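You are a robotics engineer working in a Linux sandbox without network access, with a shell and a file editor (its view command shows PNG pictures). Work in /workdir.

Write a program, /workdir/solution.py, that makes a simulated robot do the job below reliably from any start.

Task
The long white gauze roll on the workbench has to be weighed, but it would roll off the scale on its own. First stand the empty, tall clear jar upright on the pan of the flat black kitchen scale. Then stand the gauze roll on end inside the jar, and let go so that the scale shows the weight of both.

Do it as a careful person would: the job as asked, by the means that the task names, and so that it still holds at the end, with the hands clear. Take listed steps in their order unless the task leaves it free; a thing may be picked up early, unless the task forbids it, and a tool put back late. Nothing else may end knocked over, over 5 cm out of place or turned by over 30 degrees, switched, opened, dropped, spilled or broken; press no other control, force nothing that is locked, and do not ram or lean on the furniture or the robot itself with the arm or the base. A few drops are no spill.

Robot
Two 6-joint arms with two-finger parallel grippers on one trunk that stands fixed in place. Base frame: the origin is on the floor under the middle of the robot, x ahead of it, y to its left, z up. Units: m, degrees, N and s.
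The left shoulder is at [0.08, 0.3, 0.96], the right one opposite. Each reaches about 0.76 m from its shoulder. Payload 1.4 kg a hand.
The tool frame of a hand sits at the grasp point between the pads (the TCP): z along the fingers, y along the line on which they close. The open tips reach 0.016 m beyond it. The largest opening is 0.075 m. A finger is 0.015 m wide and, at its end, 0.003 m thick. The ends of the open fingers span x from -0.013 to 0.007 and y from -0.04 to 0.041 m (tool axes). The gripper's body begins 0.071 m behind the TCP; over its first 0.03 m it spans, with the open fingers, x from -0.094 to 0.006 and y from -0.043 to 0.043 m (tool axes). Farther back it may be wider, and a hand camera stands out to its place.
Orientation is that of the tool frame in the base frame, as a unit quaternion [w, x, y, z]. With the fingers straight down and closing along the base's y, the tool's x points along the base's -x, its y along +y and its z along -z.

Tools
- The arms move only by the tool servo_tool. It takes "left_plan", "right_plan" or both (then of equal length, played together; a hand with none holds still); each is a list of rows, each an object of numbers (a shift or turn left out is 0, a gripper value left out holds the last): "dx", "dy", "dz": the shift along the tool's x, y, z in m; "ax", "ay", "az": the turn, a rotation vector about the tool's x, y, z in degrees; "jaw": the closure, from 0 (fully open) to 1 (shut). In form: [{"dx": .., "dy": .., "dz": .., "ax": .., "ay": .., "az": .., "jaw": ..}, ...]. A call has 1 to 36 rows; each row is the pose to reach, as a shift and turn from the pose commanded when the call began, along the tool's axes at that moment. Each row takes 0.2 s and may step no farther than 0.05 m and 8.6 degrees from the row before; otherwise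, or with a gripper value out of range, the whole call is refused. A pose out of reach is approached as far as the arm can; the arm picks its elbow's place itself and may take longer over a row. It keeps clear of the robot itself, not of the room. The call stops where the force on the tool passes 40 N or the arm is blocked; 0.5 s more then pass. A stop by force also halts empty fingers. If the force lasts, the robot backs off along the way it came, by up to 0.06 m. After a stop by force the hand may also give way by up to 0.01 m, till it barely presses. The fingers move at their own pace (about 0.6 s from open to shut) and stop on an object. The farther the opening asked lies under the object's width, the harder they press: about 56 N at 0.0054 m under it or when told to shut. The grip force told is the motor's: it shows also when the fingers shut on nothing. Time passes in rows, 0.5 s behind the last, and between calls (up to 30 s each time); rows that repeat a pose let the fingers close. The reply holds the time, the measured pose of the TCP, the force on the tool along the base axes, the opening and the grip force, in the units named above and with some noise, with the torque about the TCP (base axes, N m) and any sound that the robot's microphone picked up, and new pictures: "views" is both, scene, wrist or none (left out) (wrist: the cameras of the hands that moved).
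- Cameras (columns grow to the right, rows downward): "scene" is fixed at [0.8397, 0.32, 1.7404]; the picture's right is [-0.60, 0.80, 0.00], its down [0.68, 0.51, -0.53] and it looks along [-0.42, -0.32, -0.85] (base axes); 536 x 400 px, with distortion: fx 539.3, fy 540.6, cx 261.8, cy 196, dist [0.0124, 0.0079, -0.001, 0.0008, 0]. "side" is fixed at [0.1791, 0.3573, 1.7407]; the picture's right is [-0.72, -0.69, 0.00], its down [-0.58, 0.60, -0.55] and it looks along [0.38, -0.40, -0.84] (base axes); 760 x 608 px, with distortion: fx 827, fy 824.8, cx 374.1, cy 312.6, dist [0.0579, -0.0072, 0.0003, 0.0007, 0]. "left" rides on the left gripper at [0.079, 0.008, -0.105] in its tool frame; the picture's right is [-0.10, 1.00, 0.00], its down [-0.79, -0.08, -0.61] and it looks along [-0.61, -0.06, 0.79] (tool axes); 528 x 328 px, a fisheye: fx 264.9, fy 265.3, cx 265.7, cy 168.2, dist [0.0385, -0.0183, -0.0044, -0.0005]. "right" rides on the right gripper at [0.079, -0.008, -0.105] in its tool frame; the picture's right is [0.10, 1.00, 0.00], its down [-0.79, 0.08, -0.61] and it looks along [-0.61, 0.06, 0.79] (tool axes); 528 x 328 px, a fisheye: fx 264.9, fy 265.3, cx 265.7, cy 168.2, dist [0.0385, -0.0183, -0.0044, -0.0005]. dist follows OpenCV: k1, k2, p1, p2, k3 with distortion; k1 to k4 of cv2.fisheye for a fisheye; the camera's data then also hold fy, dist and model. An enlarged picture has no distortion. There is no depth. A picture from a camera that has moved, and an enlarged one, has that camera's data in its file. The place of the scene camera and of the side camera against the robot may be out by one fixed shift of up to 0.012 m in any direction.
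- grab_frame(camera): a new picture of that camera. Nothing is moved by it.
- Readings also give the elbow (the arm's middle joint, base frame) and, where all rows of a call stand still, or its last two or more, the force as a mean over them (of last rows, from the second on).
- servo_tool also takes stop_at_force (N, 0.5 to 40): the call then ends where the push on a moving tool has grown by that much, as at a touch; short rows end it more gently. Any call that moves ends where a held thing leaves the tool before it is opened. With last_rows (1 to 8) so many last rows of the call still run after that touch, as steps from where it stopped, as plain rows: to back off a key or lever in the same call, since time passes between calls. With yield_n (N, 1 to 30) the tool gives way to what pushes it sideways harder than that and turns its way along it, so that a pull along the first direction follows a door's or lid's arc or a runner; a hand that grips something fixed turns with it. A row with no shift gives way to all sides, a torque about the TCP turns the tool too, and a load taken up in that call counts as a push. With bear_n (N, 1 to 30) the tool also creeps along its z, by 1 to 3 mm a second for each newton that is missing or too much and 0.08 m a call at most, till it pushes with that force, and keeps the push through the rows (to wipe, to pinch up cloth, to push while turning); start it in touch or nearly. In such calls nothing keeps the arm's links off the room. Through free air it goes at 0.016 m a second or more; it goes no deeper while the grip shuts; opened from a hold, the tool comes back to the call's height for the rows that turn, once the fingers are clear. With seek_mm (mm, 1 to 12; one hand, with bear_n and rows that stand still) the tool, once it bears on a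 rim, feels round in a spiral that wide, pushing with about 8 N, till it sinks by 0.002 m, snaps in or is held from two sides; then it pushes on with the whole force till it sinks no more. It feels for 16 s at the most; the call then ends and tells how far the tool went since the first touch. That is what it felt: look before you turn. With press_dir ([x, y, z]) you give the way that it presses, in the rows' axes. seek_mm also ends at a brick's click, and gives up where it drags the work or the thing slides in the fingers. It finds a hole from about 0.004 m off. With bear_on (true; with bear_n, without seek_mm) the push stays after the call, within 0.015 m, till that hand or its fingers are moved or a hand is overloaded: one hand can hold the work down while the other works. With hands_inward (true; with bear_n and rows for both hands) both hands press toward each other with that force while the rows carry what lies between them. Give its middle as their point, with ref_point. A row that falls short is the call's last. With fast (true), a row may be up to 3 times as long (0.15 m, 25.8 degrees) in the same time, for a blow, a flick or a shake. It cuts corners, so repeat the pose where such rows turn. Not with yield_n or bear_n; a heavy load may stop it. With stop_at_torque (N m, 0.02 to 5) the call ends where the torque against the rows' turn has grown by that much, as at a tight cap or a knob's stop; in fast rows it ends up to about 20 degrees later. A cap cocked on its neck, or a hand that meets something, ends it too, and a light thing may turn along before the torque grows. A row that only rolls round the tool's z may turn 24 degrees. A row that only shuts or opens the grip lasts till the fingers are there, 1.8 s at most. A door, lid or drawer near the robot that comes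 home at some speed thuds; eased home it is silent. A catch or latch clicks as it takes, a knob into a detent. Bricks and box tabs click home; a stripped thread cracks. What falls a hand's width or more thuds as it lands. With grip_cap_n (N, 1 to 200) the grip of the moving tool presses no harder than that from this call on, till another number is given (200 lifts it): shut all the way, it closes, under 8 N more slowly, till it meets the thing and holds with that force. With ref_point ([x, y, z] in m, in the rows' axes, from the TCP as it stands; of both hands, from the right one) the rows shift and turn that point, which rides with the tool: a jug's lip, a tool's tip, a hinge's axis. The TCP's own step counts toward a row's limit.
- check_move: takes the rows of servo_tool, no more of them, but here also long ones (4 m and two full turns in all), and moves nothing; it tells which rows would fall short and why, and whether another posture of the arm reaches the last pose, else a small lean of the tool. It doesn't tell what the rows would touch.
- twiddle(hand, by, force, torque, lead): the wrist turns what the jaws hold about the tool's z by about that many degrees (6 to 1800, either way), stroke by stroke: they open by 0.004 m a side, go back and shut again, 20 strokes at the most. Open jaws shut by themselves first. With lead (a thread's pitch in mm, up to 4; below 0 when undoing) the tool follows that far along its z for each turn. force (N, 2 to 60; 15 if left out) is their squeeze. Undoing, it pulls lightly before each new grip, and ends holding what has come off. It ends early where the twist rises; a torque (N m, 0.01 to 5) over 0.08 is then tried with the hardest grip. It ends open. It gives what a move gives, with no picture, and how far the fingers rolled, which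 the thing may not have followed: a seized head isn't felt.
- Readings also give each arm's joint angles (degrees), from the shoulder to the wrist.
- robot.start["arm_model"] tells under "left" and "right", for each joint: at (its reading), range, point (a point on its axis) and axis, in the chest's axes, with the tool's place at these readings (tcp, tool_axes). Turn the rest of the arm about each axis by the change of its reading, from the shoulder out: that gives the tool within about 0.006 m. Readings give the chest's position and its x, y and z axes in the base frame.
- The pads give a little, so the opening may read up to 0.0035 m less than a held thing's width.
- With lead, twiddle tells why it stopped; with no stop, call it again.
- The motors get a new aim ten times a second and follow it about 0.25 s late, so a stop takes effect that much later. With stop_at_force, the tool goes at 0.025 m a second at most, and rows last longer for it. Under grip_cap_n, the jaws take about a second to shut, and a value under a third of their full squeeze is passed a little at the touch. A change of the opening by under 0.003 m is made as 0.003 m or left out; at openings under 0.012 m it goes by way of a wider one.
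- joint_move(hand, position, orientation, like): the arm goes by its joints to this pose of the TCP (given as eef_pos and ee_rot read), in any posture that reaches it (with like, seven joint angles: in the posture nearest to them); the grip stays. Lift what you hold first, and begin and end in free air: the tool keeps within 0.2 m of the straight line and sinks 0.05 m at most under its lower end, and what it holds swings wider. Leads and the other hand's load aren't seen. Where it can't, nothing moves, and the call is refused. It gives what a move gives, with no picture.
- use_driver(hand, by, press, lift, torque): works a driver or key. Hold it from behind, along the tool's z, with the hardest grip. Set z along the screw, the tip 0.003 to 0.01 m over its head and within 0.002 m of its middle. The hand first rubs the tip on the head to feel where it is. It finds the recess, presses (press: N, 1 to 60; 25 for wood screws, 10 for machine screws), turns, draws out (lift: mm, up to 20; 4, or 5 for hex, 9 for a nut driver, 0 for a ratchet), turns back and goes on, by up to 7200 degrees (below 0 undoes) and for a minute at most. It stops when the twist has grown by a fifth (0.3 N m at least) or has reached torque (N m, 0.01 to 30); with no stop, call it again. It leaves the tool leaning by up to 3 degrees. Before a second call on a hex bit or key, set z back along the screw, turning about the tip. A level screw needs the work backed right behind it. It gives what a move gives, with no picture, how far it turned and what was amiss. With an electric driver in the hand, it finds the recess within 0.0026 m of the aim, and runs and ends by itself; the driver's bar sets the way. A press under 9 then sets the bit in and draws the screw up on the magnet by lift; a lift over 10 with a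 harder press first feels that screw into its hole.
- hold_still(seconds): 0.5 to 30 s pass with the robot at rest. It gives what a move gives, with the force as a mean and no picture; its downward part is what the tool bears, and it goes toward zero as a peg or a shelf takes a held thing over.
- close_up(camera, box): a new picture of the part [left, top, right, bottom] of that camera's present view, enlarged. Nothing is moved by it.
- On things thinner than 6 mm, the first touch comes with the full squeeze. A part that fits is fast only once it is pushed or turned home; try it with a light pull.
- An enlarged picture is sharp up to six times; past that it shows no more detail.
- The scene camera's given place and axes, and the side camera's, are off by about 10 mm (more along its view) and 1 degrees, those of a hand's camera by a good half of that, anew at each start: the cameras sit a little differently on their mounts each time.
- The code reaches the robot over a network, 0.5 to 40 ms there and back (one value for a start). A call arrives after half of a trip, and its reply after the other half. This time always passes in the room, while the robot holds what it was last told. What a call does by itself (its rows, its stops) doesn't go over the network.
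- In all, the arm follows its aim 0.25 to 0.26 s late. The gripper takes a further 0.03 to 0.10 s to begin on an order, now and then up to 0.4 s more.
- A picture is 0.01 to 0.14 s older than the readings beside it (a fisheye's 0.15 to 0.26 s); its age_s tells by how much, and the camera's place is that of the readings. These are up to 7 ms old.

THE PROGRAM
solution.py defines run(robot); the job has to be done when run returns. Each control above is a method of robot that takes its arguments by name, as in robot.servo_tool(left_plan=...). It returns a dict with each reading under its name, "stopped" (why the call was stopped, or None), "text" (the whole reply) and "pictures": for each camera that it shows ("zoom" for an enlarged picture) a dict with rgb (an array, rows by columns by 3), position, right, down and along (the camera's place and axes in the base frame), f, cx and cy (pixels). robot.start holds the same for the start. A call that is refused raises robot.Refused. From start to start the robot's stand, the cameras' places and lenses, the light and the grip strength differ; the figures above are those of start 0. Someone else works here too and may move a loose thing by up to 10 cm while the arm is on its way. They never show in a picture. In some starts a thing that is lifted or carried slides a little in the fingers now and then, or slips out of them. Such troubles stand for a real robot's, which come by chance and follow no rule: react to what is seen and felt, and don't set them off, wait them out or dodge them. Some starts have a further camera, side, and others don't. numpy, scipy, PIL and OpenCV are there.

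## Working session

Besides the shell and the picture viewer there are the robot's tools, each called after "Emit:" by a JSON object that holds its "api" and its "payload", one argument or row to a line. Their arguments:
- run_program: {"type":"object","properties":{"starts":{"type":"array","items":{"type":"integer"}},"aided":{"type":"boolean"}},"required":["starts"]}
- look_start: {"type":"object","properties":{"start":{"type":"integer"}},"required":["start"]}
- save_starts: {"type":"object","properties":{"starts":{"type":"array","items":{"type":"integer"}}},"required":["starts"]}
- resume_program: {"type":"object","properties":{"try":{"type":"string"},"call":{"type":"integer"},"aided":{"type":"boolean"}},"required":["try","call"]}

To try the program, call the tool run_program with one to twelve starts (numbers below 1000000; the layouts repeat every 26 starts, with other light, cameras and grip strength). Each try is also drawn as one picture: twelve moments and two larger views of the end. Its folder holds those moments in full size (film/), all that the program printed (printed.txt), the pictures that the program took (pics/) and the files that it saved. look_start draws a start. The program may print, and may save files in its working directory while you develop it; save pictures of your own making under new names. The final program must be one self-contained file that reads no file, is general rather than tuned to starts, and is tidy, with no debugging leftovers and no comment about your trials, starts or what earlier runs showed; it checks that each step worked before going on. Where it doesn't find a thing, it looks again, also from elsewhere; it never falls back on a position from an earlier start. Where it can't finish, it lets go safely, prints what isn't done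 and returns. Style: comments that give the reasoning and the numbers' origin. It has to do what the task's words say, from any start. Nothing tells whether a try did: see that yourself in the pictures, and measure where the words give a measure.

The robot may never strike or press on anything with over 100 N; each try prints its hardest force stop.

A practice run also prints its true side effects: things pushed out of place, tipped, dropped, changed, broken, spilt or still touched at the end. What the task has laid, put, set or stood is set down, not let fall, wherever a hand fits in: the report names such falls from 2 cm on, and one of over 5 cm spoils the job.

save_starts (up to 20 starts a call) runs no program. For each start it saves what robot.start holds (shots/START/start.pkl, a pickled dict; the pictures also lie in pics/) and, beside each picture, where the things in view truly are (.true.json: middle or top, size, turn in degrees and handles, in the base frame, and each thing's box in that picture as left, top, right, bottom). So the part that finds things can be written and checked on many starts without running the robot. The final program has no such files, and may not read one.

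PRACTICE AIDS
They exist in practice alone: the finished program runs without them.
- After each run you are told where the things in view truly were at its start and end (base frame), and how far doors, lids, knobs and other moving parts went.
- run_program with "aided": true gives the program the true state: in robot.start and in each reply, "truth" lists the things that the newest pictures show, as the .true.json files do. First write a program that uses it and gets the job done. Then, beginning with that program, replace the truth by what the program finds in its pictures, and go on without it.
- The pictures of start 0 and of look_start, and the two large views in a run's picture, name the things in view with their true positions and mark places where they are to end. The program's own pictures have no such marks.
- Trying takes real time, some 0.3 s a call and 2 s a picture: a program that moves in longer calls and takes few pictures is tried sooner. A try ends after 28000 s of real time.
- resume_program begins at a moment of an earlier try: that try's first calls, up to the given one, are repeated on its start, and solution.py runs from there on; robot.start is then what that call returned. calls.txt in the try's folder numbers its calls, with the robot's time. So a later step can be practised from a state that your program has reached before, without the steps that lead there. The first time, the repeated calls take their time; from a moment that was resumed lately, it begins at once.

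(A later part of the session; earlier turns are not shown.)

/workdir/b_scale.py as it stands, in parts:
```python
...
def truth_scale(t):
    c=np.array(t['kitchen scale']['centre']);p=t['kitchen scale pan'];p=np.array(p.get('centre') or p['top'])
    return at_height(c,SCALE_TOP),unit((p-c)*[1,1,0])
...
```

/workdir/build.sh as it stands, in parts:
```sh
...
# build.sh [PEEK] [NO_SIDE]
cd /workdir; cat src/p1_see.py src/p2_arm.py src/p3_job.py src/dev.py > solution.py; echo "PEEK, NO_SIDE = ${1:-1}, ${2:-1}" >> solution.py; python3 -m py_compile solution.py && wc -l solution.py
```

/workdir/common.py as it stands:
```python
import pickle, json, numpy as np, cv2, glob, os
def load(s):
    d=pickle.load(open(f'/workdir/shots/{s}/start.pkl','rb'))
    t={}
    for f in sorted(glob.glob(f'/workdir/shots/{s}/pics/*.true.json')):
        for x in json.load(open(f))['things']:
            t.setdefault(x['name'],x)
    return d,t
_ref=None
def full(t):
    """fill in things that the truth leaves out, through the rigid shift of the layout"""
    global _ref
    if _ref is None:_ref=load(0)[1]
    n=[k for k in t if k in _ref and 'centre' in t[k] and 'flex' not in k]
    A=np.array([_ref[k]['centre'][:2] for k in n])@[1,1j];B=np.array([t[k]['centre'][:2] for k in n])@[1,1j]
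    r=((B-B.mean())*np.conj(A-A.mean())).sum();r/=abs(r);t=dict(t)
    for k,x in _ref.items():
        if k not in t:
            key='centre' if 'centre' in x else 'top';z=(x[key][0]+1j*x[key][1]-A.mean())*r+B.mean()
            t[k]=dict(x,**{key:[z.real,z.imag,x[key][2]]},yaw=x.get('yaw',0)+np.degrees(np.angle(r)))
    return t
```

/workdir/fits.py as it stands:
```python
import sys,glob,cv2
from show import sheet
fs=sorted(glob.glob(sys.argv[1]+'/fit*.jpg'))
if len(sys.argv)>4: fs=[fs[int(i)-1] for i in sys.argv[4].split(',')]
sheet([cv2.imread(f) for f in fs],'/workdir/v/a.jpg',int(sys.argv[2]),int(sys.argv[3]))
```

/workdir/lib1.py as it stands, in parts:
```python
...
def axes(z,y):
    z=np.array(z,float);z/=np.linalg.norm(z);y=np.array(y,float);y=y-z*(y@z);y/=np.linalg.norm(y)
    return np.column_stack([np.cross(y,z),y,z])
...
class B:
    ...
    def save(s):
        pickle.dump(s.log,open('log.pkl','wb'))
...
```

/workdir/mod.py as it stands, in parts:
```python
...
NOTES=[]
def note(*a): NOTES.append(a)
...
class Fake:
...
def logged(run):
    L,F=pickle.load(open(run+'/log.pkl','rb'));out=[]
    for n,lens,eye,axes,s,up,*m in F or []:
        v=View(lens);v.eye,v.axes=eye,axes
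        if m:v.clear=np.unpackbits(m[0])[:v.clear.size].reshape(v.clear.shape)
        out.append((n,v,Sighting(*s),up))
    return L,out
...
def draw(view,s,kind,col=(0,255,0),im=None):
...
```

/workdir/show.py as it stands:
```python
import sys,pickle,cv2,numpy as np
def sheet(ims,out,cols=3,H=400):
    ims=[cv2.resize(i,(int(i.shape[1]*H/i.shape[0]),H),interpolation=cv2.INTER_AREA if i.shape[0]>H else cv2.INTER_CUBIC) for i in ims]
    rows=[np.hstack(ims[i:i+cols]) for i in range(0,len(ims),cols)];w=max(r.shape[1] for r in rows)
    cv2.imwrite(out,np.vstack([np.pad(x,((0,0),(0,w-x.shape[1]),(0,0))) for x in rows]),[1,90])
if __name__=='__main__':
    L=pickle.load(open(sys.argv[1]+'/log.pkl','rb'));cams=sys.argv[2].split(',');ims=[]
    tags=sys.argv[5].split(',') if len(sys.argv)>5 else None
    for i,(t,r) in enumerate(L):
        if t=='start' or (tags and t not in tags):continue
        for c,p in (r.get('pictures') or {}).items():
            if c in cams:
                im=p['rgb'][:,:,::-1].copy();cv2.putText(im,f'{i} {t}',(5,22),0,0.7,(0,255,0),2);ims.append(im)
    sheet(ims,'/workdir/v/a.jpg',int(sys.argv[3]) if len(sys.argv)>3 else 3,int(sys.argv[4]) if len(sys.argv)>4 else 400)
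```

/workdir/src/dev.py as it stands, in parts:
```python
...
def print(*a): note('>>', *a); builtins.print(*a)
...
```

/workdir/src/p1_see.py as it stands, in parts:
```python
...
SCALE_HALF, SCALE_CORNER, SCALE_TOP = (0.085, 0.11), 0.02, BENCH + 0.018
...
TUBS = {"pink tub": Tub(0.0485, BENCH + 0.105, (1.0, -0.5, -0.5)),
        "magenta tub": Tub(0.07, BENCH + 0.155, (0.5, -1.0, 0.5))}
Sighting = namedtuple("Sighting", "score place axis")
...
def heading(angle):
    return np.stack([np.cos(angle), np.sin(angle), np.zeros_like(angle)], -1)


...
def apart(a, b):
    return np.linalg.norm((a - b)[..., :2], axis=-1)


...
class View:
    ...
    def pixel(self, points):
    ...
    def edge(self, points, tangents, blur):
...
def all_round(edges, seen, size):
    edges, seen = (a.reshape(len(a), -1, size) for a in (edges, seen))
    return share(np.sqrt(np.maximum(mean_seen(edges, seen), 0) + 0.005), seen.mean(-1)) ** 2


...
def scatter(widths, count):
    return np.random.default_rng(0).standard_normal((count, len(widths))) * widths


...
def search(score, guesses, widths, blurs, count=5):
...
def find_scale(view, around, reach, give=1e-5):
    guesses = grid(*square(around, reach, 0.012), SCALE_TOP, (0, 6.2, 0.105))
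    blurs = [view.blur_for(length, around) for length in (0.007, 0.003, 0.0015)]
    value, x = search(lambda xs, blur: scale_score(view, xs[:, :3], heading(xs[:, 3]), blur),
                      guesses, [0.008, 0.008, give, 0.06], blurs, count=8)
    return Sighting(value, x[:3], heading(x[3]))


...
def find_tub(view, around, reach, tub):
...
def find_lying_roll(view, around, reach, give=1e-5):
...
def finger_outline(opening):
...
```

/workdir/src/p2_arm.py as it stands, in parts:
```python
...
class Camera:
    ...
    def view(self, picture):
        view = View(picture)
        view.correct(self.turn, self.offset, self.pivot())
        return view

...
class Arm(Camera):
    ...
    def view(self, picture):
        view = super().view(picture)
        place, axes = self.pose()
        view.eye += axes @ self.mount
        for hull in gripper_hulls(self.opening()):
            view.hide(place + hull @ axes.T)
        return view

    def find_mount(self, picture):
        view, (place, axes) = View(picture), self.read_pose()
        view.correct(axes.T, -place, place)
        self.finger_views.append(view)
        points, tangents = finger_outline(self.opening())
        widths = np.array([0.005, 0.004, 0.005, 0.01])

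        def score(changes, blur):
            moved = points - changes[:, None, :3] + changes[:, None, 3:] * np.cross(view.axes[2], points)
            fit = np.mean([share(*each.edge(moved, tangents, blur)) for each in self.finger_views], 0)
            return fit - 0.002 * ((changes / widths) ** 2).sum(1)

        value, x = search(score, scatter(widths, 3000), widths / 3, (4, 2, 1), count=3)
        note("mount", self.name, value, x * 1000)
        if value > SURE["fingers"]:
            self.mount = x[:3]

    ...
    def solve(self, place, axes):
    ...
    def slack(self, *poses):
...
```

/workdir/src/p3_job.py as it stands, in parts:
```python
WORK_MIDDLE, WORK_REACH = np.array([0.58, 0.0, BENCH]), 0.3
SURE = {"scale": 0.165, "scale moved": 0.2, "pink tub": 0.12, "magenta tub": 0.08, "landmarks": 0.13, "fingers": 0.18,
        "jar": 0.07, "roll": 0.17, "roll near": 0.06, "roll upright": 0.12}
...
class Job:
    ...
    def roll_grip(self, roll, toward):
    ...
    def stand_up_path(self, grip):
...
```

```bash
cd /workdir && python3 rep.py 010 13,4,34,7,10 | cut -c1-330 | awk '!s[$0]++' | grep -v "not to be seen"; grep -v "tub\|settle\|in the way\| scale scene\|views" runs/010_start5/out.txt | cut -c1-170 | head -48
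```

```text
== 010_start4 t 125.4 cpu ['42'] pan [598.0, -67.0, 838.0]
  scale ['[598'] reg 0.32 0.29 0.35 0.30 0.34 0.33 0.26 | jar 0.08/0.14 0.15 0.11/0.17 0.18 0.06/0.17 0.05/0.19 0.06/0.14
  off ['[167 -177]', '[-7.8 -8.1]', '[-7.7 -6.8]', '[-9.3 -12.4]'] pinch ['5.7', '4.8'] low ['[609 -71 925] t 1']
  roll ['0.35', '0.34', '0.33', '0.22'] whole ['0.27'] near [('0.13', '[-15.7 12.5 -1.8]'), ('0.12', '[-7.8 2.1 -0.26]')] grip ['25 [1.8 0.06 13.1]']
  up 0.20/0.34 0.08/0.33 0.21/0.22 ['840 [222 -27 64]'] rdown ['[612 -68 969] t 90 foot 851 ']
  end [' jar [607 -69 924] t 0 foot 838 roll [609 -66 960] t 91 foot 842 ']
     27  27.3   ! servo_tool stopped in row 2 (left hand): the held thing left the tool; the commanded pose is now the measured one []
     29  30.5 >> Setback: the jar slipped out of the fingers
== 010_start7 t 98.0 cpu ['33'] pan [580.0, 69.0, 838.0]
  scale ['[580'] reg 0.28 0.28 0.29 0.29 0.28 | jar 0.10/0.13 0.12 0.07/0.16 0.07/0.17 0.08/0.14
  off ['[3.5 -2.9]', '[3.5 -2.7]', '[4.6 -4.1]'] pinch ['5.3'] low ['[582 73 926] t 2']
  roll ['0.35', '0.29', '0.30', '0.33'] whole ['0.26'] near [('0.12', '[-15.7 -15.4 -3.0]'), ('0.10', '[-7.7 -0.85 -2.1]')] grip ['25 [-1.8 -0.50 7.5]']
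  up 0.14/0.29 0.06/0.30 0.25/0.33 ['840 [236 -1.4 17.9]'] rdown ['[579 73 963] t 90 foot 845 ']
  end [' jar [579 75 924] t 0 foot 838 roll [579 73 960] t 90 foot 842 ']
== 010_start10 t 99.5 cpu ['34'] pan [595.0, -51.0, 838.0]
  scale ['[595'] reg 0.28 0.32 0.33 0.33 0.30 | jar 0.14/0.15 0.18 0.01/0.20 0.01/0.20 0.07/0.11
  off ['[-10.2 1.8]', '[-10.9 2.4]', '[2.2 -15.4]'] pinch ['5.0'] low ['[602 -42 925] t 1']
  roll ['0.35', '0.30', '0.34', '0.34'] whole ['0.30'] near [('0.15', '[-16.7 -7.5 0.84]'), ('0.13', '[-2.1 -5.1 6.3]')] grip ['25 [4.2 1.1 6.9]']
  up 0.17/0.30 0.06/0.34 0.13/0.34 ['840 [243 -18.3 28]'] rdown ['[597 -47 974] t 89 foot 855 ']
  end [' jar [602 -40 924] t 0 foot 838 roll [599 -49 960] t 90 foot 842 ']
== 010_start13 t 306.5 cpu ['142'] pan [570.0, 86.0, 838.0]
  scale ['[570'] reg 0.31 0.30 0.34 0.30 0.31 0.31 0.30 0.30 0.30 0.31 0.30 0.30 0.31 | jar 0.14/0.19 0.16 0.10/0.18 0.08/0.18 0.09/0.18 0.08/0.18 0.10/0.19 0.07/0.19 0.09/0.18 0.08/0.18 0.09/0.19 0.07/0.19 0.10/0.18
  off ['[-4.4 -9.9]', '[-4.0 -10.1]', '[-2.8 -10.3]', '[-2.6 -10.7]', '[-3.8 -11.5]', '[-3.6 -10.9]', '[-3.8 -10.8]', '[-2.6 -10.0]', '[-3.5 -11.3]', '[-3.9 -10.6]', '[-3.6 -10.9]'] pinch ['3.6'] low ['[579 89 925] t 1']
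  roll ['0.39', '0.16', '0.15', '0.15', '0.16', '0.15', '0.15', '0.15', '0.16', '0.15', '0.15'] whole ['0.29', '0.06', '0.11', '0.10', '0.07', '0.11', '0.10', '0.08', '0.10', '0.09', '0.08', '0.11', '0.10', '0.09', '0.10', '0.09', '0.07', '0.11', '0.09', '0.07', '0.11', '0.11', '0.07', '0.11', '0.09', '0.07', '0.11', '0.09', '0.
  up  [] rdown []
  end [' jar [578 89 924] t 0 foot 838 roll [271 -274 13.0] t 93 foot -1.0 ']
     30  30.0   ! servo_tool None [heard: click]
     73  79.9   ! servo_tool stopped in row 12 (right hand): the held thing left the tool; the commanded pose is now the measured one []
     74  81.9   ! servo_tool None [heard: thud]
     77  86.7 >> Setback: the roll slipped out of the fingers
     93 107.0   ! servo_tool None [right hand out of reach, approached as far as the arm can: row 3 (row 3: joint 4 at its end (1 is at the shoulder); sho
    110 129.2   ! servo_tool None [right hand out of reach, approached as far as the arm can: row 4 (row 4: joint 4 at its end (1 is at the shoulder); sho
    127 151.9   ! servo_tool None [right hand out of reach, approached as far as the arm can: row 4 (row 4: joint 4 at its end (1 is at the shoulder); sho
    144 173.8   ! servo_tool None [right hand out of reach, approached as far as the arm can: row 3 (row 3: joint 4 at its end (1 is at the shoulder); sho
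    161 195.5   ! servo_tool None [right hand out of reach, approached as far as the arm can: row 3 (row 3: joint 4 at its end (1 is at the shoulder); sho
    178 217.3   ! servo_tool None [right hand out of reach, approached as far as the arm can: row 3 (row 3: joint 4 at its end (1 is at the shoulder); sho
    195 239.3   ! servo_tool None [right hand out of reach, approached as far as the arm can: row 4 (row 4: joint 4 at its end (1 is at the shoulder); sho
    212 261.3   ! servo_tool None [right hand out of reach, approached as far as the arm can: row 3 (row 3: joint 4 at its end (1 is at the shoulder); sho
    229 283.3   ! servo_tool None [right hand out of reach, approached as far as the arm can: row 3 (row 3: joint 4 at its end (1 is at the shoulder); sho
    246 305.0   ! servo_tool None [right hand out of reach, approached as far as the arm can: row 3 (row 3: joint 4 at its end (1 is at the shoulder); sho
== 010_start34 t 179.6 cpu ['54'] pan [613.0, -30.0, 838.0]
  scale ['[613'] reg 0.20 0.20 0.16 0.17 0.23 0.26 0.32 0.32 0.31 | jar 0.13 0.16/0.05 0.13 0.09/0.03 0.10 0.10/0.05 0.11/0.05 0.09/0.04
  off ['[134 -123]', '[-18.2 -19.6]', '[6.4 -8.7]', '[7.6 -8.1]', '[1.8 -7.3]'] pinch ['9.1', '7.3', '7.0'] low ['[632 -27 926] t 2', '[616 -24 927] t 5']
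  roll ['0.17', '0.24', '0.16', '0.13', '0.12', '0.14'] whole ['0.08', '0.24'] near [('0.12', '[-12.7 -2.1 -1.6]'), ('0.13', '[-1.5 -0.84 -3.5]')] grip ['25 [-1.8 0.23 5.8]']
  up 0.24/0.01 0.13/0.16 0.07/0.13 0.12/0.12 0.02/0.14 ['873 [150 -54 -1.4]'] rdown []
  end [' jar [611 -21 924] t 0 foot 838 roll [544 -242 833] t 9 foot 818 ']
     29  33.1 >> Setback: the pinch on the jar's rim is not sound
     78  79.5 SCALE MOVED
    168 178.5 >> Setback: the roll is held too far from its end
  1   0.0   ## clear jar [549 160 906] -142
  1   0.0   ## gauze roll [508 -232 833] -75
  1   0.0   ## kitchen scale pan [571 -18.0 838] 138
  1   0.0 mount left 0.22 [0.66 5.3 -6.8 -9.0]
  1   0.0 mount right 0.38 [-4.4 -1.3 -3.6 0.14]
  3   1.9 mount left 0.20 [-2.3 3.1 -0.24 -2.4]
  5   3.6 mount right 0.34 [-4.3 -1.1 -3.6 -1.4]
  9   7.8 register left 0.30 [-0.97 -3.0 1.1] [24 8.2 -3.7]
 11   7.8 jar 0.16 [561 176 993] | 0.17 [560 176 994] [-0.25 -1.0]
 11   7.8 jar off pan [139 -114] 1.1
 14  13.4 register left 0.26 [-1.2 0.75 -1.2] [6.1 -1.5 0.02]
 15  13.4 jar 0.12 [567 180 991] | 0.15 [566 180 992] [-0.29 0.56]
 15  13.4 plan 41 48
 21  22.9 pinch 1.8
 22  22.9   ## pinched  jar [545 170 907] t 1 foot 820 roll [508 -232 833] t 9 foot 818 
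 24  26.2 >> Setback: the pinch on the jar's rim is not sound
 27  27.8 register left 0.32 [0.99 -0.94 1.5] [-7.7 -2.5 -0.60]
 29  27.8 jar 0.16 [556 184 992] | 0.17 [557 183 992] [-0.94 -0.71]
 29  27.8 jar off pan [144 -118] 1.2
 32  33.1 register left 0.25 [-0.25 0.52 0.50] [-1.3 -4.0 2.3]
 33  33.1 jar 0.12 [555 183 993] | 0.16 [555 184 993] [-0.55 -0.15]
 33  33.1 plan 41 48
 38  42.2 pinch 5.3
 39  42.2   ## pinched  jar [538 175 909] t 4 foot 819 roll [508 -232 833] t 9 foot 818 
 43  45.0   ## lifted  jar [537 176 940] t 4 foot 850 roll [508 -232 833] t 9 foot 818 
 56  56.7   ## carried  jar [560 -11.0 941] t 4 foot 850 roll [508 -232 833] t 9 foot 818 [6.7 -1.8 0.41 -0.69 -0.29 0.01 1.1 -0.09 -0.09 0.01 0.01 0.11]
 57  57.7 lower 10.6 6.3 True [-1.4 0.90 -0.90]
 58  58.6 lower 6.3 0.11 True [-6.1 3.0 -4.4]
 59  59.6 lower 0.11 -1.3 True [-2.2 1.1 -1.9]
 60  59.6   ## lowered  jar [549 -5.0 927] t 4 foot 836 roll [508 -232 833] t 9 foot 818 
 65  64.9 register left 0.29 [0.44 0.31 -0.47] [0.04 -2.7 -4.8]
 67  64.9 jar 0.16 [555 12.1 1013] | 0.18 [544 4.6 990] [-2.0 -2.1]
 67  64.9 jar off pan [30 14.3] 2.9
 70  70.3 register left 0.24 [-0.65 0.64 -0.50] [-0.40 -2.9 2.0]
 71  70.3 jar 0.08 [561 7.4 1006] | 0.10 [561 8.1 1008] [-0.48 -0.39]
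 71  70.3 plan 43 48
 78  80.7 pinch 0.00
 79  80.7   ## pinched  jar [605 22 924] t 0 foot 838 roll [508 -232 833] t 9 foot 818 
 81  84.0 >> Setback: the pinch on the jar's rim is not sound
 84  85.7 register left 0.25 [0.71 -0.51 0.41] [2.9 -0.76 -0.85]
 86  85.7 jar 0.21 [614 37 1012] | 0.23 [615 38 1013] [-1.1 -0.81]
 86  85.7 jar off pan [1.4 -54] 1.4
 89  90.9 register left 0.19 [-0.50 0.28 -0.44] [-2.0 1.1 2.2]
 90  90.9 jar 0.10 [625 32 1005] | 0.10 [615 36 1005] [-1.1 0.14]
 90  90.9 plan 41 48
 96 101.1 pinch 4.9
 97 101.1   ## pinched  jar [592 36 926] t 2 foot 838 roll [508 -232 833] t 9 foot 818 
102 104.6   ## lifted  jar [592 35 947] t 3 foot 859 roll [508 -232 833] t 9 foot 818 
```

```bash
cd /workdir && python3 - <<'E'
from mod import *
from show import sheet
L,F=logged('runs/010_start5')
arm=Arm(Fake(L[0][2]),'left');print(NOTES[-1])
ims=[]
def fin(v,arm,m):
    im=v.lens['rgb'][:,:,::-1].copy();im=np.uint8(255*(im/255.)**.6)
    im=cv2.resize(im,None,fx=2,fy=2,interpolation=cv2.INTER_CUBIC)
    P,_=finger_outline(0.075)
    for u,w in zip(*v.pixel(P-m)):cv2.circle(im,(int(u*2+.5),int(w*2+.5)),1,(0,255,0),-1)
    return im
ims.append(fin(arm.finger_views[0],arm,arm.mount))
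arm.reading=L[1][2];arm.find_mount(L[2][2]['pictures']['left']);print(NOTES[-1])
ims.append(fin(arm.finger_views[1],arm,arm.mount))
ims+= [draw(F[k][1],F[k][2],'jar') for k in (2,5)]
sheet(ims,'v/a.jpg',2,560)
for i in range(14,24):
    n,kw,r=L[i]
    if n=='servo_tool':print(i,len(kw['left_plan']),np.round(np.array(r['left_eef_pos'])*1000),r['left_opening'],r['left_contact_force'],[t['centre'] for t in r['truth'] if t['name']=='clear jar'])
E
```

```text
('mount', 'left', np.float64(0.22016482776859275), array([ 0.65683515,  5.27418903, -6.75824248, -8.9766311 ]))
('mount', 'left', np.float64(0.2035453852498808), array([-2.27538033,  3.14693204, -0.24007604, -2.38872963]))
15 2 [ 527.  216. 1031.] 0.0451 [3.9, -1.1, 3.6] [[0.549, 0.16, 0.906]]
16 4 [537. 216. 994.] 0.0451 [0.5, -0.2, 1.6] [[0.549, 0.16, 0.906]]
17 1 [539. 216. 988.] 0.0451 [-4.1, -0.1, -0.9] [[0.549, 0.16, 0.906]]
18 1 [541. 216. 990.] 0.0451 [-2.1, -0.5, -0.2] [[0.549, 0.16, 0.906]]
19 1 [541. 214. 992.] 0.0451 [-0.8, -0.1, -2.7] [[0.549, 0.16, 0.906]]
20 5 [542. 214. 993.] 0.0018 [-1.9, 0.8, -0.1] [[0.545, 0.17, 0.907]]
22 5 [542. 214. 993.] 0.0378 [1.1, 0.0, 0.4] [[0.547, 0.168, 0.906]]
23 5 [ 516.  216. 1054.] 0.0378 [0.6, -0.3, -2.8] [[0.547, 0.168, 0.906]]
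```

View /workdir/v/a.jpg

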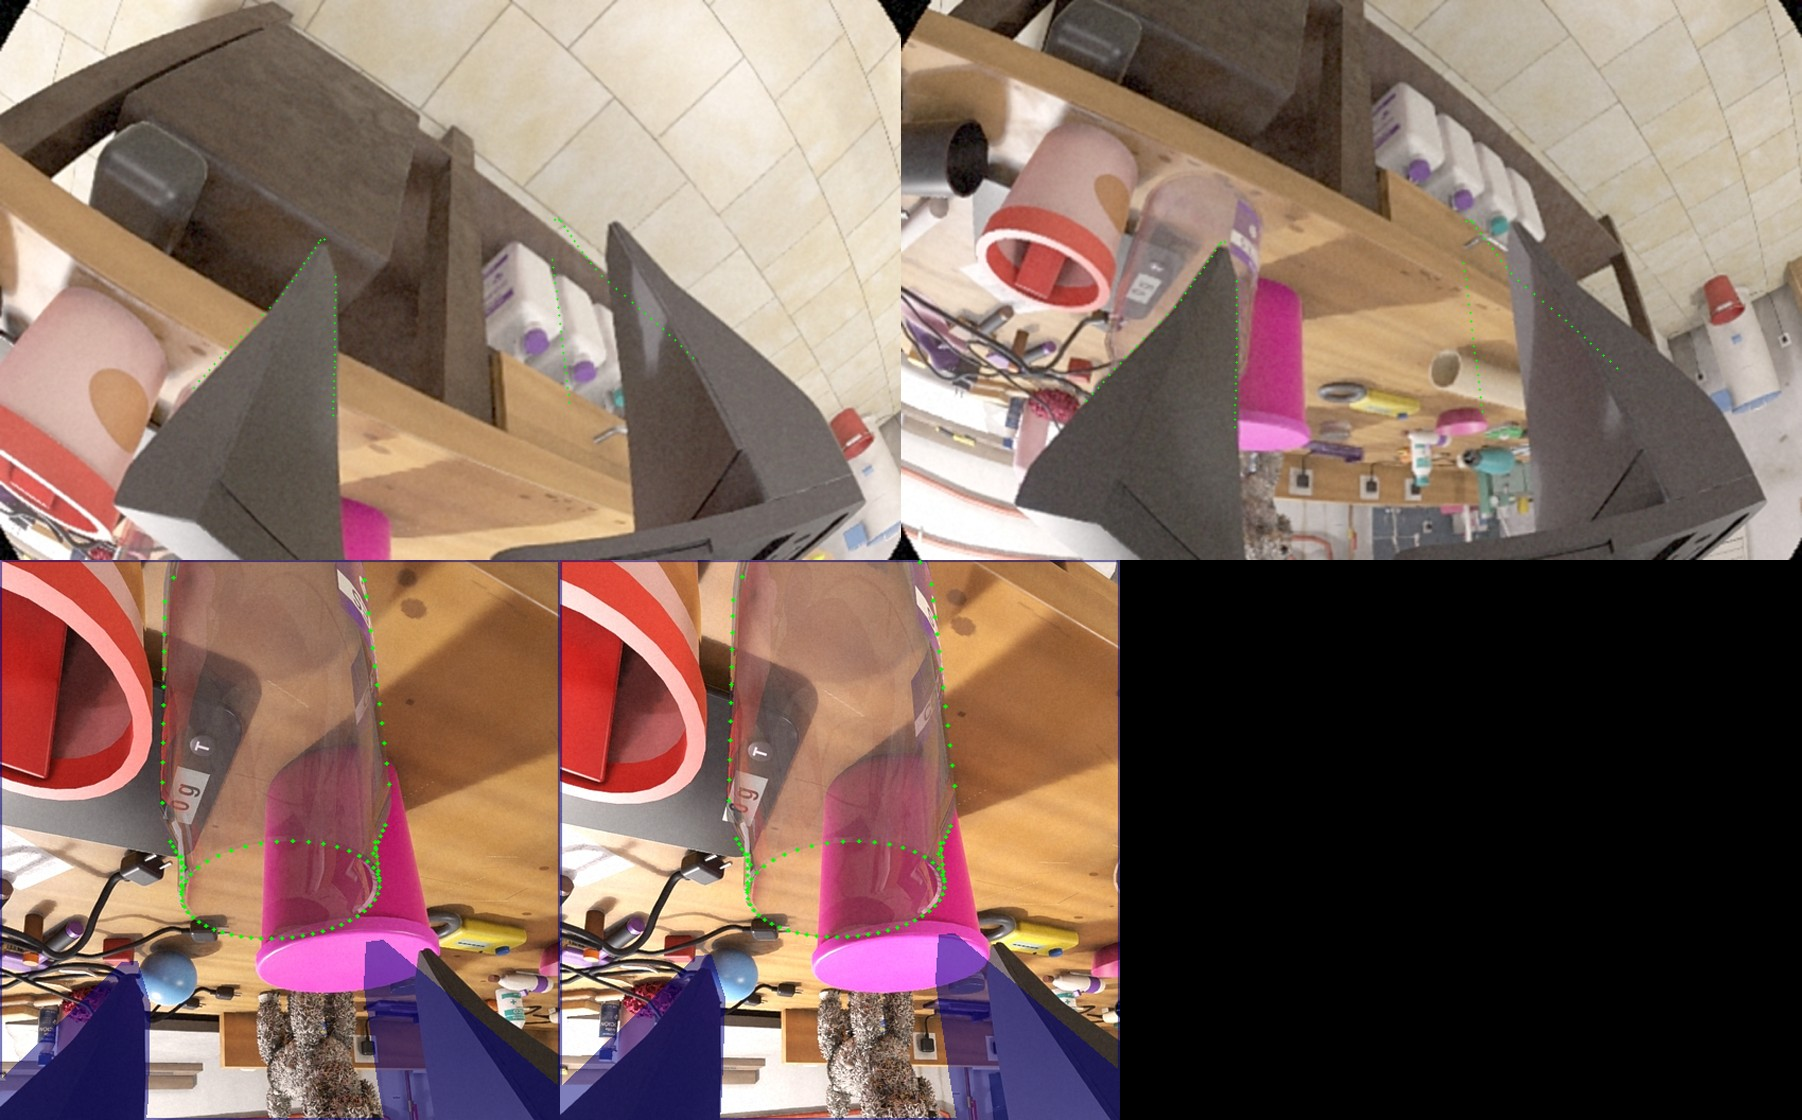

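```bash
cd /workdir && python3 - <<'E'
s=open('src/p2_arm.py').read()
a=s.index("        widths = np.array([0.005, 0.004, 0.005, 0.01])"); b=s.index('        note("mount"')
s=s[:a]+'''        widths = np.array([0.005, 0.005, 0.011, 0.012])

        def score(changes, blur):
            moved = points - (changes[:, :3] @ view.axes)[:, None] + changes[:, None, 3:] * np.cross(view.axes[2], points)
            fit = np.mean([all_round(*each.edge(moved, tangents, blur), len(points) // 2) for each in self.finger_views], 0)
            return fit - 0.002 * ((changes / widths) ** 2).sum(1)

        value, x = search(score, scatter(widths, 12000), widths / 3, (4, 2, 1))
'''+s[b:]
s=s.replace("self.mount = x[:3]","self.mount = x[:3] @ view.axes")
open('src/p2_arm.py','w').write(s)
E
cat > t_m2.py <<'E'
from mod import *
from common import *
R=[]
for s in range(40):
    d,t=load(s);o=[]
    for side in('left','right'):
        Arm(Fake(d),side);n=NOTES[-1];o.append('%.2f %s'%(n[2],np.round(n[3]).astype(int)));R.append(n[3])
    print(s,' '.join(o),end=' |\n' if s%3==2 else ' | ')
print(np.std(R,0),np.mean(R,0))
E
python3 t_m2.py
```

```text
0 0.38 [-1 -6  3  7] 0.34 [ -1   1 -10  17] | 1 0.41 [-1 10 -3  1] 0.40 [-2  9 -3 -2] | 2 0.33 [ 6 -6 -3 -6] 0.38 [ -1   5 -17  13] |
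3 0.41 [ 2  2  5 -6] 0.35 [  2   0 -13   4] | 4 0.40 [ 1 -2 -6  0] 0.38 [-2 -8 -2  9] | 5 0.43 [-3 -1 25 -1] 0.38 [-2  6  0  0] |
6 0.38 [-2  1 -1 11] 0.44 [ 2 -2 -2  0] | 7 0.35 [-1  4 -6  0] 0.37 [-2 -4  4 16] | 8 0.38 [-3  2  3 -4] 0.38 [-1 -3  0  1] |
9 0.35 [  2  -3   6 -10] 0.38 [ 2  6 -4  0] | 10 0.37 [ 8 -5 -4  0] 0.43 [-1  5  6  0] | 11 0.40 [ 1  0  9 -2] 0.39 [3 7 1 3] |
12 0.39 [ 6  0 10 -4] 0.36 [-6  2 -4  9] | 13 0.39 [ 0 -3  3  1] 0.37 [-3  7  6  7] | 14 0.40 [ 1 -2  8 -4] 0.41 [ 4  6 -3 -8] |
15 0.39 [ 2  0 -2 -3] 0.39 [-5  1 -8  4] | 16 0.39 [-2 -2 -6  6] 0.39 [8 6 5 6] | 17 0.40 [-4 -5 -9 -6] 0.39 [ 2  3 12  8] |
18 0.41 [-1  5 -1 -6] 0.40 [ 4 -3  4 10] | 19 0.39 [-4  1 -6 -3] 0.40 [ 1  3  8 -5] | 20 0.39 [ 1 -3 -3  0] 0.39 [ 6 -2  4 -7] |
21 0.42 [1 1 5 5] 0.38 [ 0  1 11 -8] | 22 0.43 [-5  2 -4 -3] 0.40 [ 0  3 12 12] | 23 0.42 [0 5 3 3] 0.41 [ 0  6 -5  4] |
24 0.42 [ 1 -3  6 -6] 0.39 [ 3 -2  4  5] | 25 0.37 [ 4  0 -1 -3] 0.37 [ 6  0 11  2] | 26 0.39 [-1 -6 13 -2] 0.35 [ 0  2 -9 -5] |
27 0.38 [ 5 -1 -5 -3] 0.41 [ 2  5 -1  2] | 28 0.35 [-4 -4 -9  9] 0.39 [-3  6 -1  1] | 29 0.42 [ 3  0  4 10] 0.38 [0 7 4 6] |
30 0.36 [ 4 -3  4  0] 0.42 [ 2  2 -6 -1] | 31 0.37 [  5   2  -7 -17] 0.40 [-3 -3 12  5] | 32 0.40 [ -2  -2 -11  -1] 0.45 [1 6 2 7] |
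33 0.34 [ 3  4 12  6] 0.39 [  1   2 -12   6] | 34 0.40 [2 0 9 2] 0.38 [-1  3  8 13] | 35 0.35 [-1 -2 -6 -7] 0.38 [ 2  1  0 -8] |
36 0.39 [ 1  2 -1 -2] 0.41 [ 3 -1 -1  0] | 37 0.43 [-5  0 -1  2] 0.40 [ 1  3  0 -2] | 38 0.40 [ 2  2 17  0] 0.37 [ 3 -3  3  1] |
39 0.35 [-1 -3 -9  0] 0.39 [ 0  6 -5 -6] | [3.00713739 3.83665185 7.39339392 6.22245297] [0.58684914 0.85422633 0.67784302 0.99188086]
```

```bash
cd /workdir && sed -i 's/"fingers": 0.18/"fingers": 0.25/' src/p3_job.py && grep -v "settle\|in the way\|views\|mount\|lower " runs/010_start34/out.txt | cut -c1-150 | awk '$1<60 || $1>74' | grep -v "^ *1[0-9][0-9].* tub\|^ *[2-9][0-9] .* tub" | head -90; ls runs/010_start34/fit* | wc -l
```

```text
  1   0.0   ## clear jar [597 148 906] -144
  1   0.0   ## gauze roll [543 -241 833] -77
  1   0.0   ## kitchen scale pan [613 -30 838] 136
  1   0.0   ## pink tub [524 69 872] -144
  6   3.6 scale scene 0.16 [648 -65 838] [-0.69 -0.72 0.00]
  8   7.4 scale right 0.32 [632 2.8 825] [-0.66 -0.75 0.00]
  8   7.4 pink tub 0.29 [515 80 925]
  8   7.4 magenta tub 0.26 [737 154 975]
 10  10.8 register scene 0.13 [0.70 1.5 0.56] [-6.8 13.2 -11.8]
 12  13.2 register scene 0.19 [2.3 1.7 -0.47] [12.6 -3.6 -10.2]
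 12  13.2 scale scene 0.16 [608 -4.7 838] [-0.71 -0.70 0.00]
 12  13.2 pink tub 0.31 [510 81 925]
 12  13.2 magenta tub 0.39 [738 155 975]
 13  13.2 register left 0.20 [0.03 3.4 4.9] [-23 24 -15.2]
 14  13.2 jar 0.16 [591 169 991] | 0.17 [581 170 998] [-2.1 -0.05]
 14  13.2 jar off pan [144 -116] 2.1
 16  18.3 scale scene 0.16 [690 -299 838] [0.30 0.95 0.00]
 16  18.3 pink tub 0.20 [507 84 925]
 16  18.3 magenta tub 0.25 [738 155 975]
 17  18.3 register left 0.20 [-1.6 2.0 1.1] [5.5 -2.6 -5.1]
 18  18.3 jar 0.13 [585 166 992] | 0.17 [587 165 992] [-0.37 -0.01]
 18  18.3 plan 15.2 54
 26  29.8 pinch 9.1
 27  29.8   ## pinched  jar [602 151 907] t 1 foot 820 roll [543 -241 833] t 9 foot 818 
 29  33.1 >> Setback: the pinch on the jar's rim is not sound
 31  34.8 scale scene 0.15 [601 -314 838] [-1.00 0.06 0.00]
 32  34.8 register left 0.16 [-1.1 -0.14 0.17] [-2.9 -6.6 4.6]
 34  34.8 jar 0.16 [585 174 999] | 0.17 [597 171 991] [-0.60 0.66]
 34  34.8 jar off pan [134 -123] 0.89
 36  40.2 scale scene 0.15 [880 -297 838] [0.99 -0.15 0.00]
 37  40.2 register left 0.17 [0.97 -0.50 0.55] [-3.3 12.3 -3.6]
 38  40.2 jar 0.13 [583 171 994] | 0.18 [585 170 993] [-0.58 -0.19]
 38  40.2 plan 24 57
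 46  51.2 pinch 7.3
 47  51.2   ## pinched  jar [604 151 908] t 2 foot 819 roll [543 -241 833] t 9 foot 818 
 53  55.7   ## lifted  jar [607 150 947] t 1 foot 859 roll [543 -241 833] t 9 foot 818 
 76  74.2 jar 0.09 [618 -0.17 1010] | 0.10 [636 -5.1 1011] [-3.2 1.2]
 76  74.2 jar off pan [-18.2 -19.6] 3.4
 78  79.5 scale scene 0.20 [610 -4.7 838] [-0.72 -0.69 0.00]
 78  79.5 SCALE MOVED
 79  79.5 register left 0.26 [1.6 2.3 -5.5] [-4.2 3.9 -0.73]
 80  79.5 jar 0.10 [620 -22 1001] | 0.10 [621 -21 1006] [-0.75 0.11]
 80  79.5 plan 29 60
 86  89.6 pinch 7.0
 87  89.6   ## pinched  jar [641 -35 926] t 2 foot 837 roll [543 -241 833] t 9 foot 818 
 92  92.8   ## lifted  jar [636 -34 940] t 3 foot 851 roll [543 -241 833] t 9 foot 818 
105 101.8   ## carried  jar [624 -29 941] t 2 foot 852 roll [543 -241 833] t 9 foot 818 [-0.09 0.31 -2.4 -0.69 1.4 -1.5 0.31 -0.79 0.11 0.21 -0.69 -1.
109 104.8   ## lowered  jar [616 -24 927] t 5 foot 836 roll [543 -241 833] t 9 foot 818 
113 109.9 scale scene 0.18 [608 -4.0 838] [-0.74 -0.68 0.00]
114 109.9 register left 0.32 [-0.79 -0.13 -0.65] [19.3 4.5 5.1]
116 109.9 jar 0.10 [597 -8.3 1007] | 0.11 [595 -5.0 1009] [-0.85 0.73]
116 109.9 jar off pan [6.4 -8.7] 1.1
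116 109.9 roll 0.17 [759 -148 833] [-0.47 0.88 0.00]
119 119.5 roll whole 0.08 [678 -17.5 820] [0.70 0.70 -0.13]
122 122.3 roll whole 0.24 [531 -204 832] [-0.26 0.97 0.00]
122 122.3 grip 45
122 122.3 grip 36
125 127.9 roll near 0.12 [530 -217 831] [-0.28 0.96 -0.04] [-12.7 -2.1 -1.6]
127 129.5 roll near 0.13 [529 -219 833] [-0.28 0.96 -0.03] [-1.5 -0.84 -3.5]
132 137.4 roll grip 25 [-1.8 0.23 5.8]
133 137.4   ## gripped  jar [611 -21 924] t 0 foot 838 roll [543 -241 833] t 10 foot 818 
136 139.6   ## rlift  jar [611 -21 924] t 0 foot 838 roll [544 -241 867] t 33 foot 847 
139 145.2   ## rup  jar [611 -21 924] t 0 foot 838 roll [525 -206 1164] t 91 foot 1045 
140 145.2 scale scene 0.18 [608 -4.4 838] [-0.74 -0.67 0.00]
141 145.2 register left 0.32 [-0.12 0.19 0.03] [1.2 0.88 0.88]
143 145.2 jar 0.11 [597 -8.8 1008] | 0.11 [593 -3.5 1011] [-1.1 1.1]
143 145.2 jar off pan [7.6 -8.1] 1.5
146 150.6 upright roll 0.24 [563 -101 1043] [-1.7 3.1] [3.9 -23 -12.8]
147 150.6   ## hover  jar [611 -21 924] t 0 foot 838 roll [569 -104 1165] t 89 foot 1047 
150 153.2 upright roll 0.16 [619 -51 1076] [-7.4 12.1] [24 -46 39]
151 153.2   ## hover  jar [611 -21 924] t 0 foot 838 roll [602 -14.0 1160] t 89 foot 1042 
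155 156.4 upright roll 0.13 [585 13.6 1016] [2.9 -5.6] [-9.5 17.6 -21]
156 156.4   ## hover  jar [611 -21 924] t 0 foot 838 roll [589 16.0 1135] t 89 foot 1020 
161 160.0 upright roll 0.12 [595 -5.3 1086] [0.74 -0.74] [2.2 -2.9 50]
162 160.0   ## hover  jar [611 -21 924] t 0 foot 838 roll [592 10.0 1151] t 89 foot 1034 
162 160.0 lowest 873 [150 -54 -1.4]
168 178.5 >> Setback: the roll is held too far from its end
170 179.6 scale scene 0.18 [607 -6.1 838] [-0.74 -0.67 0.00]
171 179.6 register left 0.31 [-0.07 0.34 0.09] [0.16 2.1 4.8]
173 179.6 jar 0.09 [602 -12.7 1009] | 0.08 [603 -7.6 1012] [0.86 1.3]
173 179.6 jar off pan [1.8 -7.3] 1.5
175 179.6 upright roll 0.14 [670 53 844] [-12.9 -11.2] [67 60 3.7]
175 179.6 >> done
176 179.6   ## end  jar [611 -21 924] t 0 foot 838 roll [544 -242 833] t 9 foot 818 
176 179.6 cpu 54
28
```

```bash
cd /workdir && N=$(ls runs/010_start34/fit* | wc -l); python3 fits.py runs/010_start34 6 300 $(seq -s, $((N-11)) $N)
```

```text
(no output)
```

View /workdir/v/a.jpg

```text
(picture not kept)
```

```bash
cd /workdir && python3 - <<'E'
from mod import *
from show import sheet
L,F=logged('runs/010_start13')
for i,(n,kw,r) in enumerate(L):
    if (64<=i<=76 or 22<=i<=36) and n=='servo_tool':
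        s='right' if i>50 else 'left'
        print(i,r['clock'],len(kw.get(s+'_plan',[])),np.round(np.array(r[s+'_eef_pos'])*1000),r[s+'_opening'],r[s+'_gripper_force'],(r.get('stopped') or '')[:18],[(t['centre'],t['yaw'],t['tilt'],t['foot_top_z']) for t in r.get('truth') or [] if t['name']==('gauze roll' if i>50 else 'clear jar')],'click' in r['text'])
print(L[72][2]['text'][:600])
L,F=logged('runs/010_start4')
for i,(n,kw,r) in enumerate(L):
    if (19<=i<=28) and n=='servo_tool':
        s='left'
        print(i,r['clock'],len(kw.get(s+'_plan',[])),np.round(np.array(r[s+'_eef_pos'])*1000),r[s+'_opening'],r[s+'_gripper_force'],(r.get('stopped') or '')[:18],[(t['centre'],t['yaw'],t['tilt'],t['foot_top_z']) for t in r.get('truth') or [] if t['name']==('gauze roll' if i>50 else 'clear jar')],'click' in r['text'])
E
```

```text
22 24.4 3 [ 524.  301. 1011.] 0.0036 50.1  [([0.528, 0.262, 0.921], -138.0, 2, [0.832, 1.009])] False
23 25.5 2 [ 528.  301. 1019.] 0.0036 49.9  [([0.534, 0.261, 0.928], -138.0, 1, [0.841, 1.016])] False
24 26.2 1 [ 530.  300. 1026.] 0.0036 50.0  [([0.538, 0.261, 0.935], -138.0, 1, [0.848, 1.023])] False
26 27.2 2 [ 544.  294. 1035.] 0.0036 50.0  [([0.553, 0.255, 0.945], -139.0, 2, [0.857, 1.033])] False
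27 28.1 2 [ 561.  281. 1027.] 0.0036 50.2  [([0.568, 0.242, 0.937], -140.0, 1, [0.85, 1.025])] False
28 29.1 2 [ 570.  269. 1026.] 0.0036 49.9  [([0.575, 0.23, 0.936], -141.0, 1, [0.849, 1.023])] False
29 30.0 2 [ 578.  255. 1028.] 0.002 49.5  [([0.585, 0.219, 0.927], -139.0, 1, [0.84, 1.014])] True
30 30.9 2 [ 585.  237. 1028.] 0.002 50.0  [([0.59, 0.201, 0.927], -141.0, 1, [0.84, 1.014])] False
31 31.9 2 [ 587.  221. 1027.] 0.002 49.9  [([0.591, 0.186, 0.926], -143.0, 1, [0.839, 1.013])] False
32 32.8 2 [ 593.  205. 1027.] 0.002 49.4  [([0.597, 0.17, 0.926], -144.0, 1, [0.839, 1.013])] False
33 33.8 2 [ 591.  189. 1027.] 0.002 49.7  [([0.593, 0.155, 0.925], -146.0, 2, [0.838, 1.013])] False
34 34.7 2 [ 589.  174. 1026.] 0.002 50.1  [([0.59, 0.14, 0.925], -148.0, 1, [0.838, 1.012])] False
35 35.6 2 [ 585.  156. 1026.] 0.002 50.2  [([0.585, 0.122, 0.925], -149.0, 1, [0.838, 1.012])] False
36 36.6 2 [ 583.  142. 1026.] 0.002 49.9  [([0.582, 0.108, 0.925], -151.0, 1, [0.838, 1.012])] False
64 69.8 6 [ 558. -225.  841.] 0.053 0.1 stopped in row 2 ( [([0.522, -0.132, 0.833], -71.0, 9, [0.818, 0.848])] False
65 71.5 5 [ 559. -225.  843.] 0.0341 0.3  [([0.522, -0.132, 0.833], -71.0, 9, [0.818, 0.848])] False
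66 72.5 6 [ 559. -225.  841.] 0.0341 0.7 stopped in row 2 ( [([0.522, -0.132, 0.833], -71.0, 9, [0.818, 0.848])] False
67 74.2 5 [ 558. -224.  842.] 0.0248 50.0  [([0.524, -0.131, 0.834], -70.0, 6, [0.819, 0.848])] False
69 75.8 5 [ 557. -223.  865.] 0.0248 49.7  [([0.526, -0.128, 0.853], -70.0, 32, [0.834, 0.872])] False
70 76.6 1 [ 559. -224.  873.] 0.0248 49.7  [([0.529, -0.129, 0.861], -71.0, 33, [0.842, 0.88])] False
72 79.9 16 [ 568. -154. 1061.] 0.0 38.5 stopped in row 12  [([0.472, -0.217, 0.839], -79.0, 67, [0.815, 0.862])] False
73 81.9 5 [ 568. -154. 1061.] 0.0523 0.1  [([0.271, -0.274, 0.013], 83.0, 93, [-0.001, 0.027])] False
74 83.2 4 [ 524. -164. 1089.] 0.0523 0.1  [([0.271, -0.274, 0.013], 83.0, 93, [-0.001, 0.027])] False
75 84.3 3 [ 456. -179. 1137.] 0.0523 0.1  [([0.271, -0.274, 0.013], 83.0, 93, [-0.001, 0.027])] False
76 86.7 9 [ 392. -290. 1016.] 0.0523 0.0  [([0.271, -0.274, 0.013], 83.0, 93, [-0.001, 0.027])] False
clock: 79.9
left_eef_pos: [0.4256, 0.1889, 1.1312]
left_ee_rot: [0.284, 0.053, 0.957, 0.015]
left_contact_force: [0.0, -0.8, 1.2]
left_moment: [0.07, 0.05, -0.01]
left_opening: 0.0079
left_gripper_force: 0.0
left_joint angles: [20.4, 14.4, 0.0, 55.0, 79.2, 100.8, 11.0]
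left_elbow: [0.1401, 0.2701, 1.2159]
right_eef_pos: [0.5684, -0.1538, 1.0607]
right_ee_rot: [0.592, 0.063, 0.783, 0.177]
right_contact_force: [-1.2, -0.4, -0.7]
right_moment: [-0.03, -0.01, -0.01]
right_opening: 0.0
right_gripper_force: 38.5
right_joint angles: [15.2, 8.8, 0.0, 109.7, -14.8, 92.9, 22.0]
right_elbow: [0.1179, -0.
19 22.0 1 [603. 153. 988.] 0.0449 0.0  [([0.596, 0.112, 0.906], -149.0, 0, [0.82, 0.992])] False
20 23.9 5 [603. 153. 988.] 0.0057 58.1  [([0.599, 0.113, 0.906], -146.0, 0, [0.82, 0.993])] False
22 25.0 3 [ 600.  154. 1008.] 0.0019 57.7  [([0.595, 0.117, 0.911], -149.0, 2, [0.823, 0.999])] False
23 25.7 1 [ 600.  155. 1011.] 0.0019 58.5  [([0.594, 0.118, 0.914], -149.0, 2, [0.826, 1.003])] False
24 26.4 1 [ 601.  153. 1018.] 0.0019 57.1  [([0.597, 0.116, 0.921], -149.0, 1, [0.834, 1.009])] False
26 27.3 2 [ 624.  145. 1053.] 0.0 43.7 stopped in row 2 ( [([0.619, 0.169, 0.908], -149.0, 3, [0.819, 0.997])] False
27 29.0 5 [ 624.  145. 1053.] 0.038 0.0  [([0.616, 0.171, 0.906], -149.0, 0, [0.82, 0.992])] False
28 30.5 5 [ 594.  150. 1102.] 0.038 0.0  [([0.616, 0.171, 0.906], -149.0, 0, [0.82, 0.992])] False
```

```bash
cd /workdir && python3 - <<'E'
from mod import *
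L,F=logged('runs/010_start13')
job=Job(Fake(L[0][2]))
roll=Sighting(1,np.array([.522,-.132,.833]),heading(np.radians(109)))
g=job.roll_grip(roll,roll.axis)
for p,a in job.stand_up_path(g):
    print(np.round(p,3),'top heading %.0f elev %.0f'%(np.degrees(np.arctan2(-a[1,0],-a[0,0])),np.degrees(np.arcsin(-a[2,0]))),np.round(job.right.solve(p,a)),round(job.right.slack((p,a))))
print(job.right.limits.T)
E
cat > b_rel.py <<'E'
from b_scale import *
E=[]
for s in range(int(sys.argv[1]),int(sys.argv[2])):
    d,t=load(s);t=full(t);c,ax=truth_scale(t);row=[]
    for give in(1e-5,.012):
        v=View(d['pictures']['scene']);r=find_scale(v,c,.07,give)
        ray=r.place-v.eye;k=(SCALE_TOP-v.eye[2])/ray[2];p=v.eye+k*ray;v.eye=v.eye+(p-r.place)
        o=[r.score*100,(k-1)*1000]
        for n,tub in TUBS.items():
            T=np.array(t[n]['centre']);q=find_tub(v,T+p-c,.04,tub);o+=[q.score*100,apart(q.place-p,T-c)*1000]
        T=np.array(t['gauze roll']['centre']);q=find_lying_roll(v,T+p-c,.03);o+=[apart(q.place-p,T-c)*1000]
        row+=o
    E.append(row)
np.save('rel%s.npy'%sys.argv[1],E)
E
(python3 b_rel.py 0 20 & python3 b_rel.py 20 40; wait); python3 -c "
import numpy as np;np.set_printoptions(linewidth=200,suppress=True)
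E=np.vstack([np.load('rel0.npy'),np.load('rel20.npy')]);print(np.sqrt((E**2).mean(0)).round(1));print(E.max(0).round());print(E.min(0).round());print(E[34].round());print(E[:,8].round())"
```

```text
[ 0.55  -0.212  0.873] top heading -71 elev -0 [ 3. 32. 96. 23. 82. 76.] 42
[ 0.567 -0.212  0.901] top heading -66 elev 8 [ 4. 30. 94. 21. 85. 69.] 49
[ 0.58  -0.207  0.931] top heading -62 elev 17 [ 5. 27. 93. 18. 88. 62.] 56
[ 0.588 -0.199  0.959] top heading -58 elev 25 [ 7. 24. 94. 13. 90. 55.] 63
[ 0.59  -0.188  0.987] top heading -55 elev 34 [ 9. 21. 96.  8. 92. 48.] 70
[ 0.588 -0.174  1.012] top heading -52 elev 43 [11. 18. 99.  2. 93. 41.] 76
[ 0.58  -0.159  1.034] top heading -49 elev 53 [ 14.  14. 103.  -5.  94.  33.] 72
[ 0.568 -0.143  1.051] top heading -46 elev 62 [ 17.  10. 108. -13.  94.  25.] 67
[ 0.552 -0.126  1.065] top heading -43 elev 71 [ 19.   7. 114. -21.  94.  17.] 61
[ 0.532 -0.111  1.073] top heading -41 elev 81 [ 22.   4. 121. -29.  92.   8.] 54
[ 0.51  -0.097  1.075] top heading 0 elev 90 [ 24.   1. 127. -38.  90.   0.] 48
[[-148.  -88.    2.  -88.    2. -118.]
 [ 173.  118.  175.   88.  178.  118.]]
[34.4  0.  31.4  6.3 32.7  5.1  8.  36.8 19.7 31.5  7.1 33.4  5.2  8.2]
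[55.  0. 39. 11. 47. 12. 22. 55. 38. 39. 10. 47. 10. 16.]
[ 19.  -0.  16.   2.  14.   1.   1.  22. -39.  16.   2.  14.   1.   2.]
[19.  0. 38.  7. 43. 12. 22. 26. 38. 29.  6. 46.  4. 15.]
[-18. -12.  -0.  -8. -14. -32.  -7.   3.  -0.   2. -32.   8.  23.   6.  -5.   2. -39. -10.  -1.  10. -21. -35. -31.  -3. -19.   1. -26. -30.   2. -17.  10. -16. -26. -29.  38. -39. -11.   8. -16.
  -7.]
```

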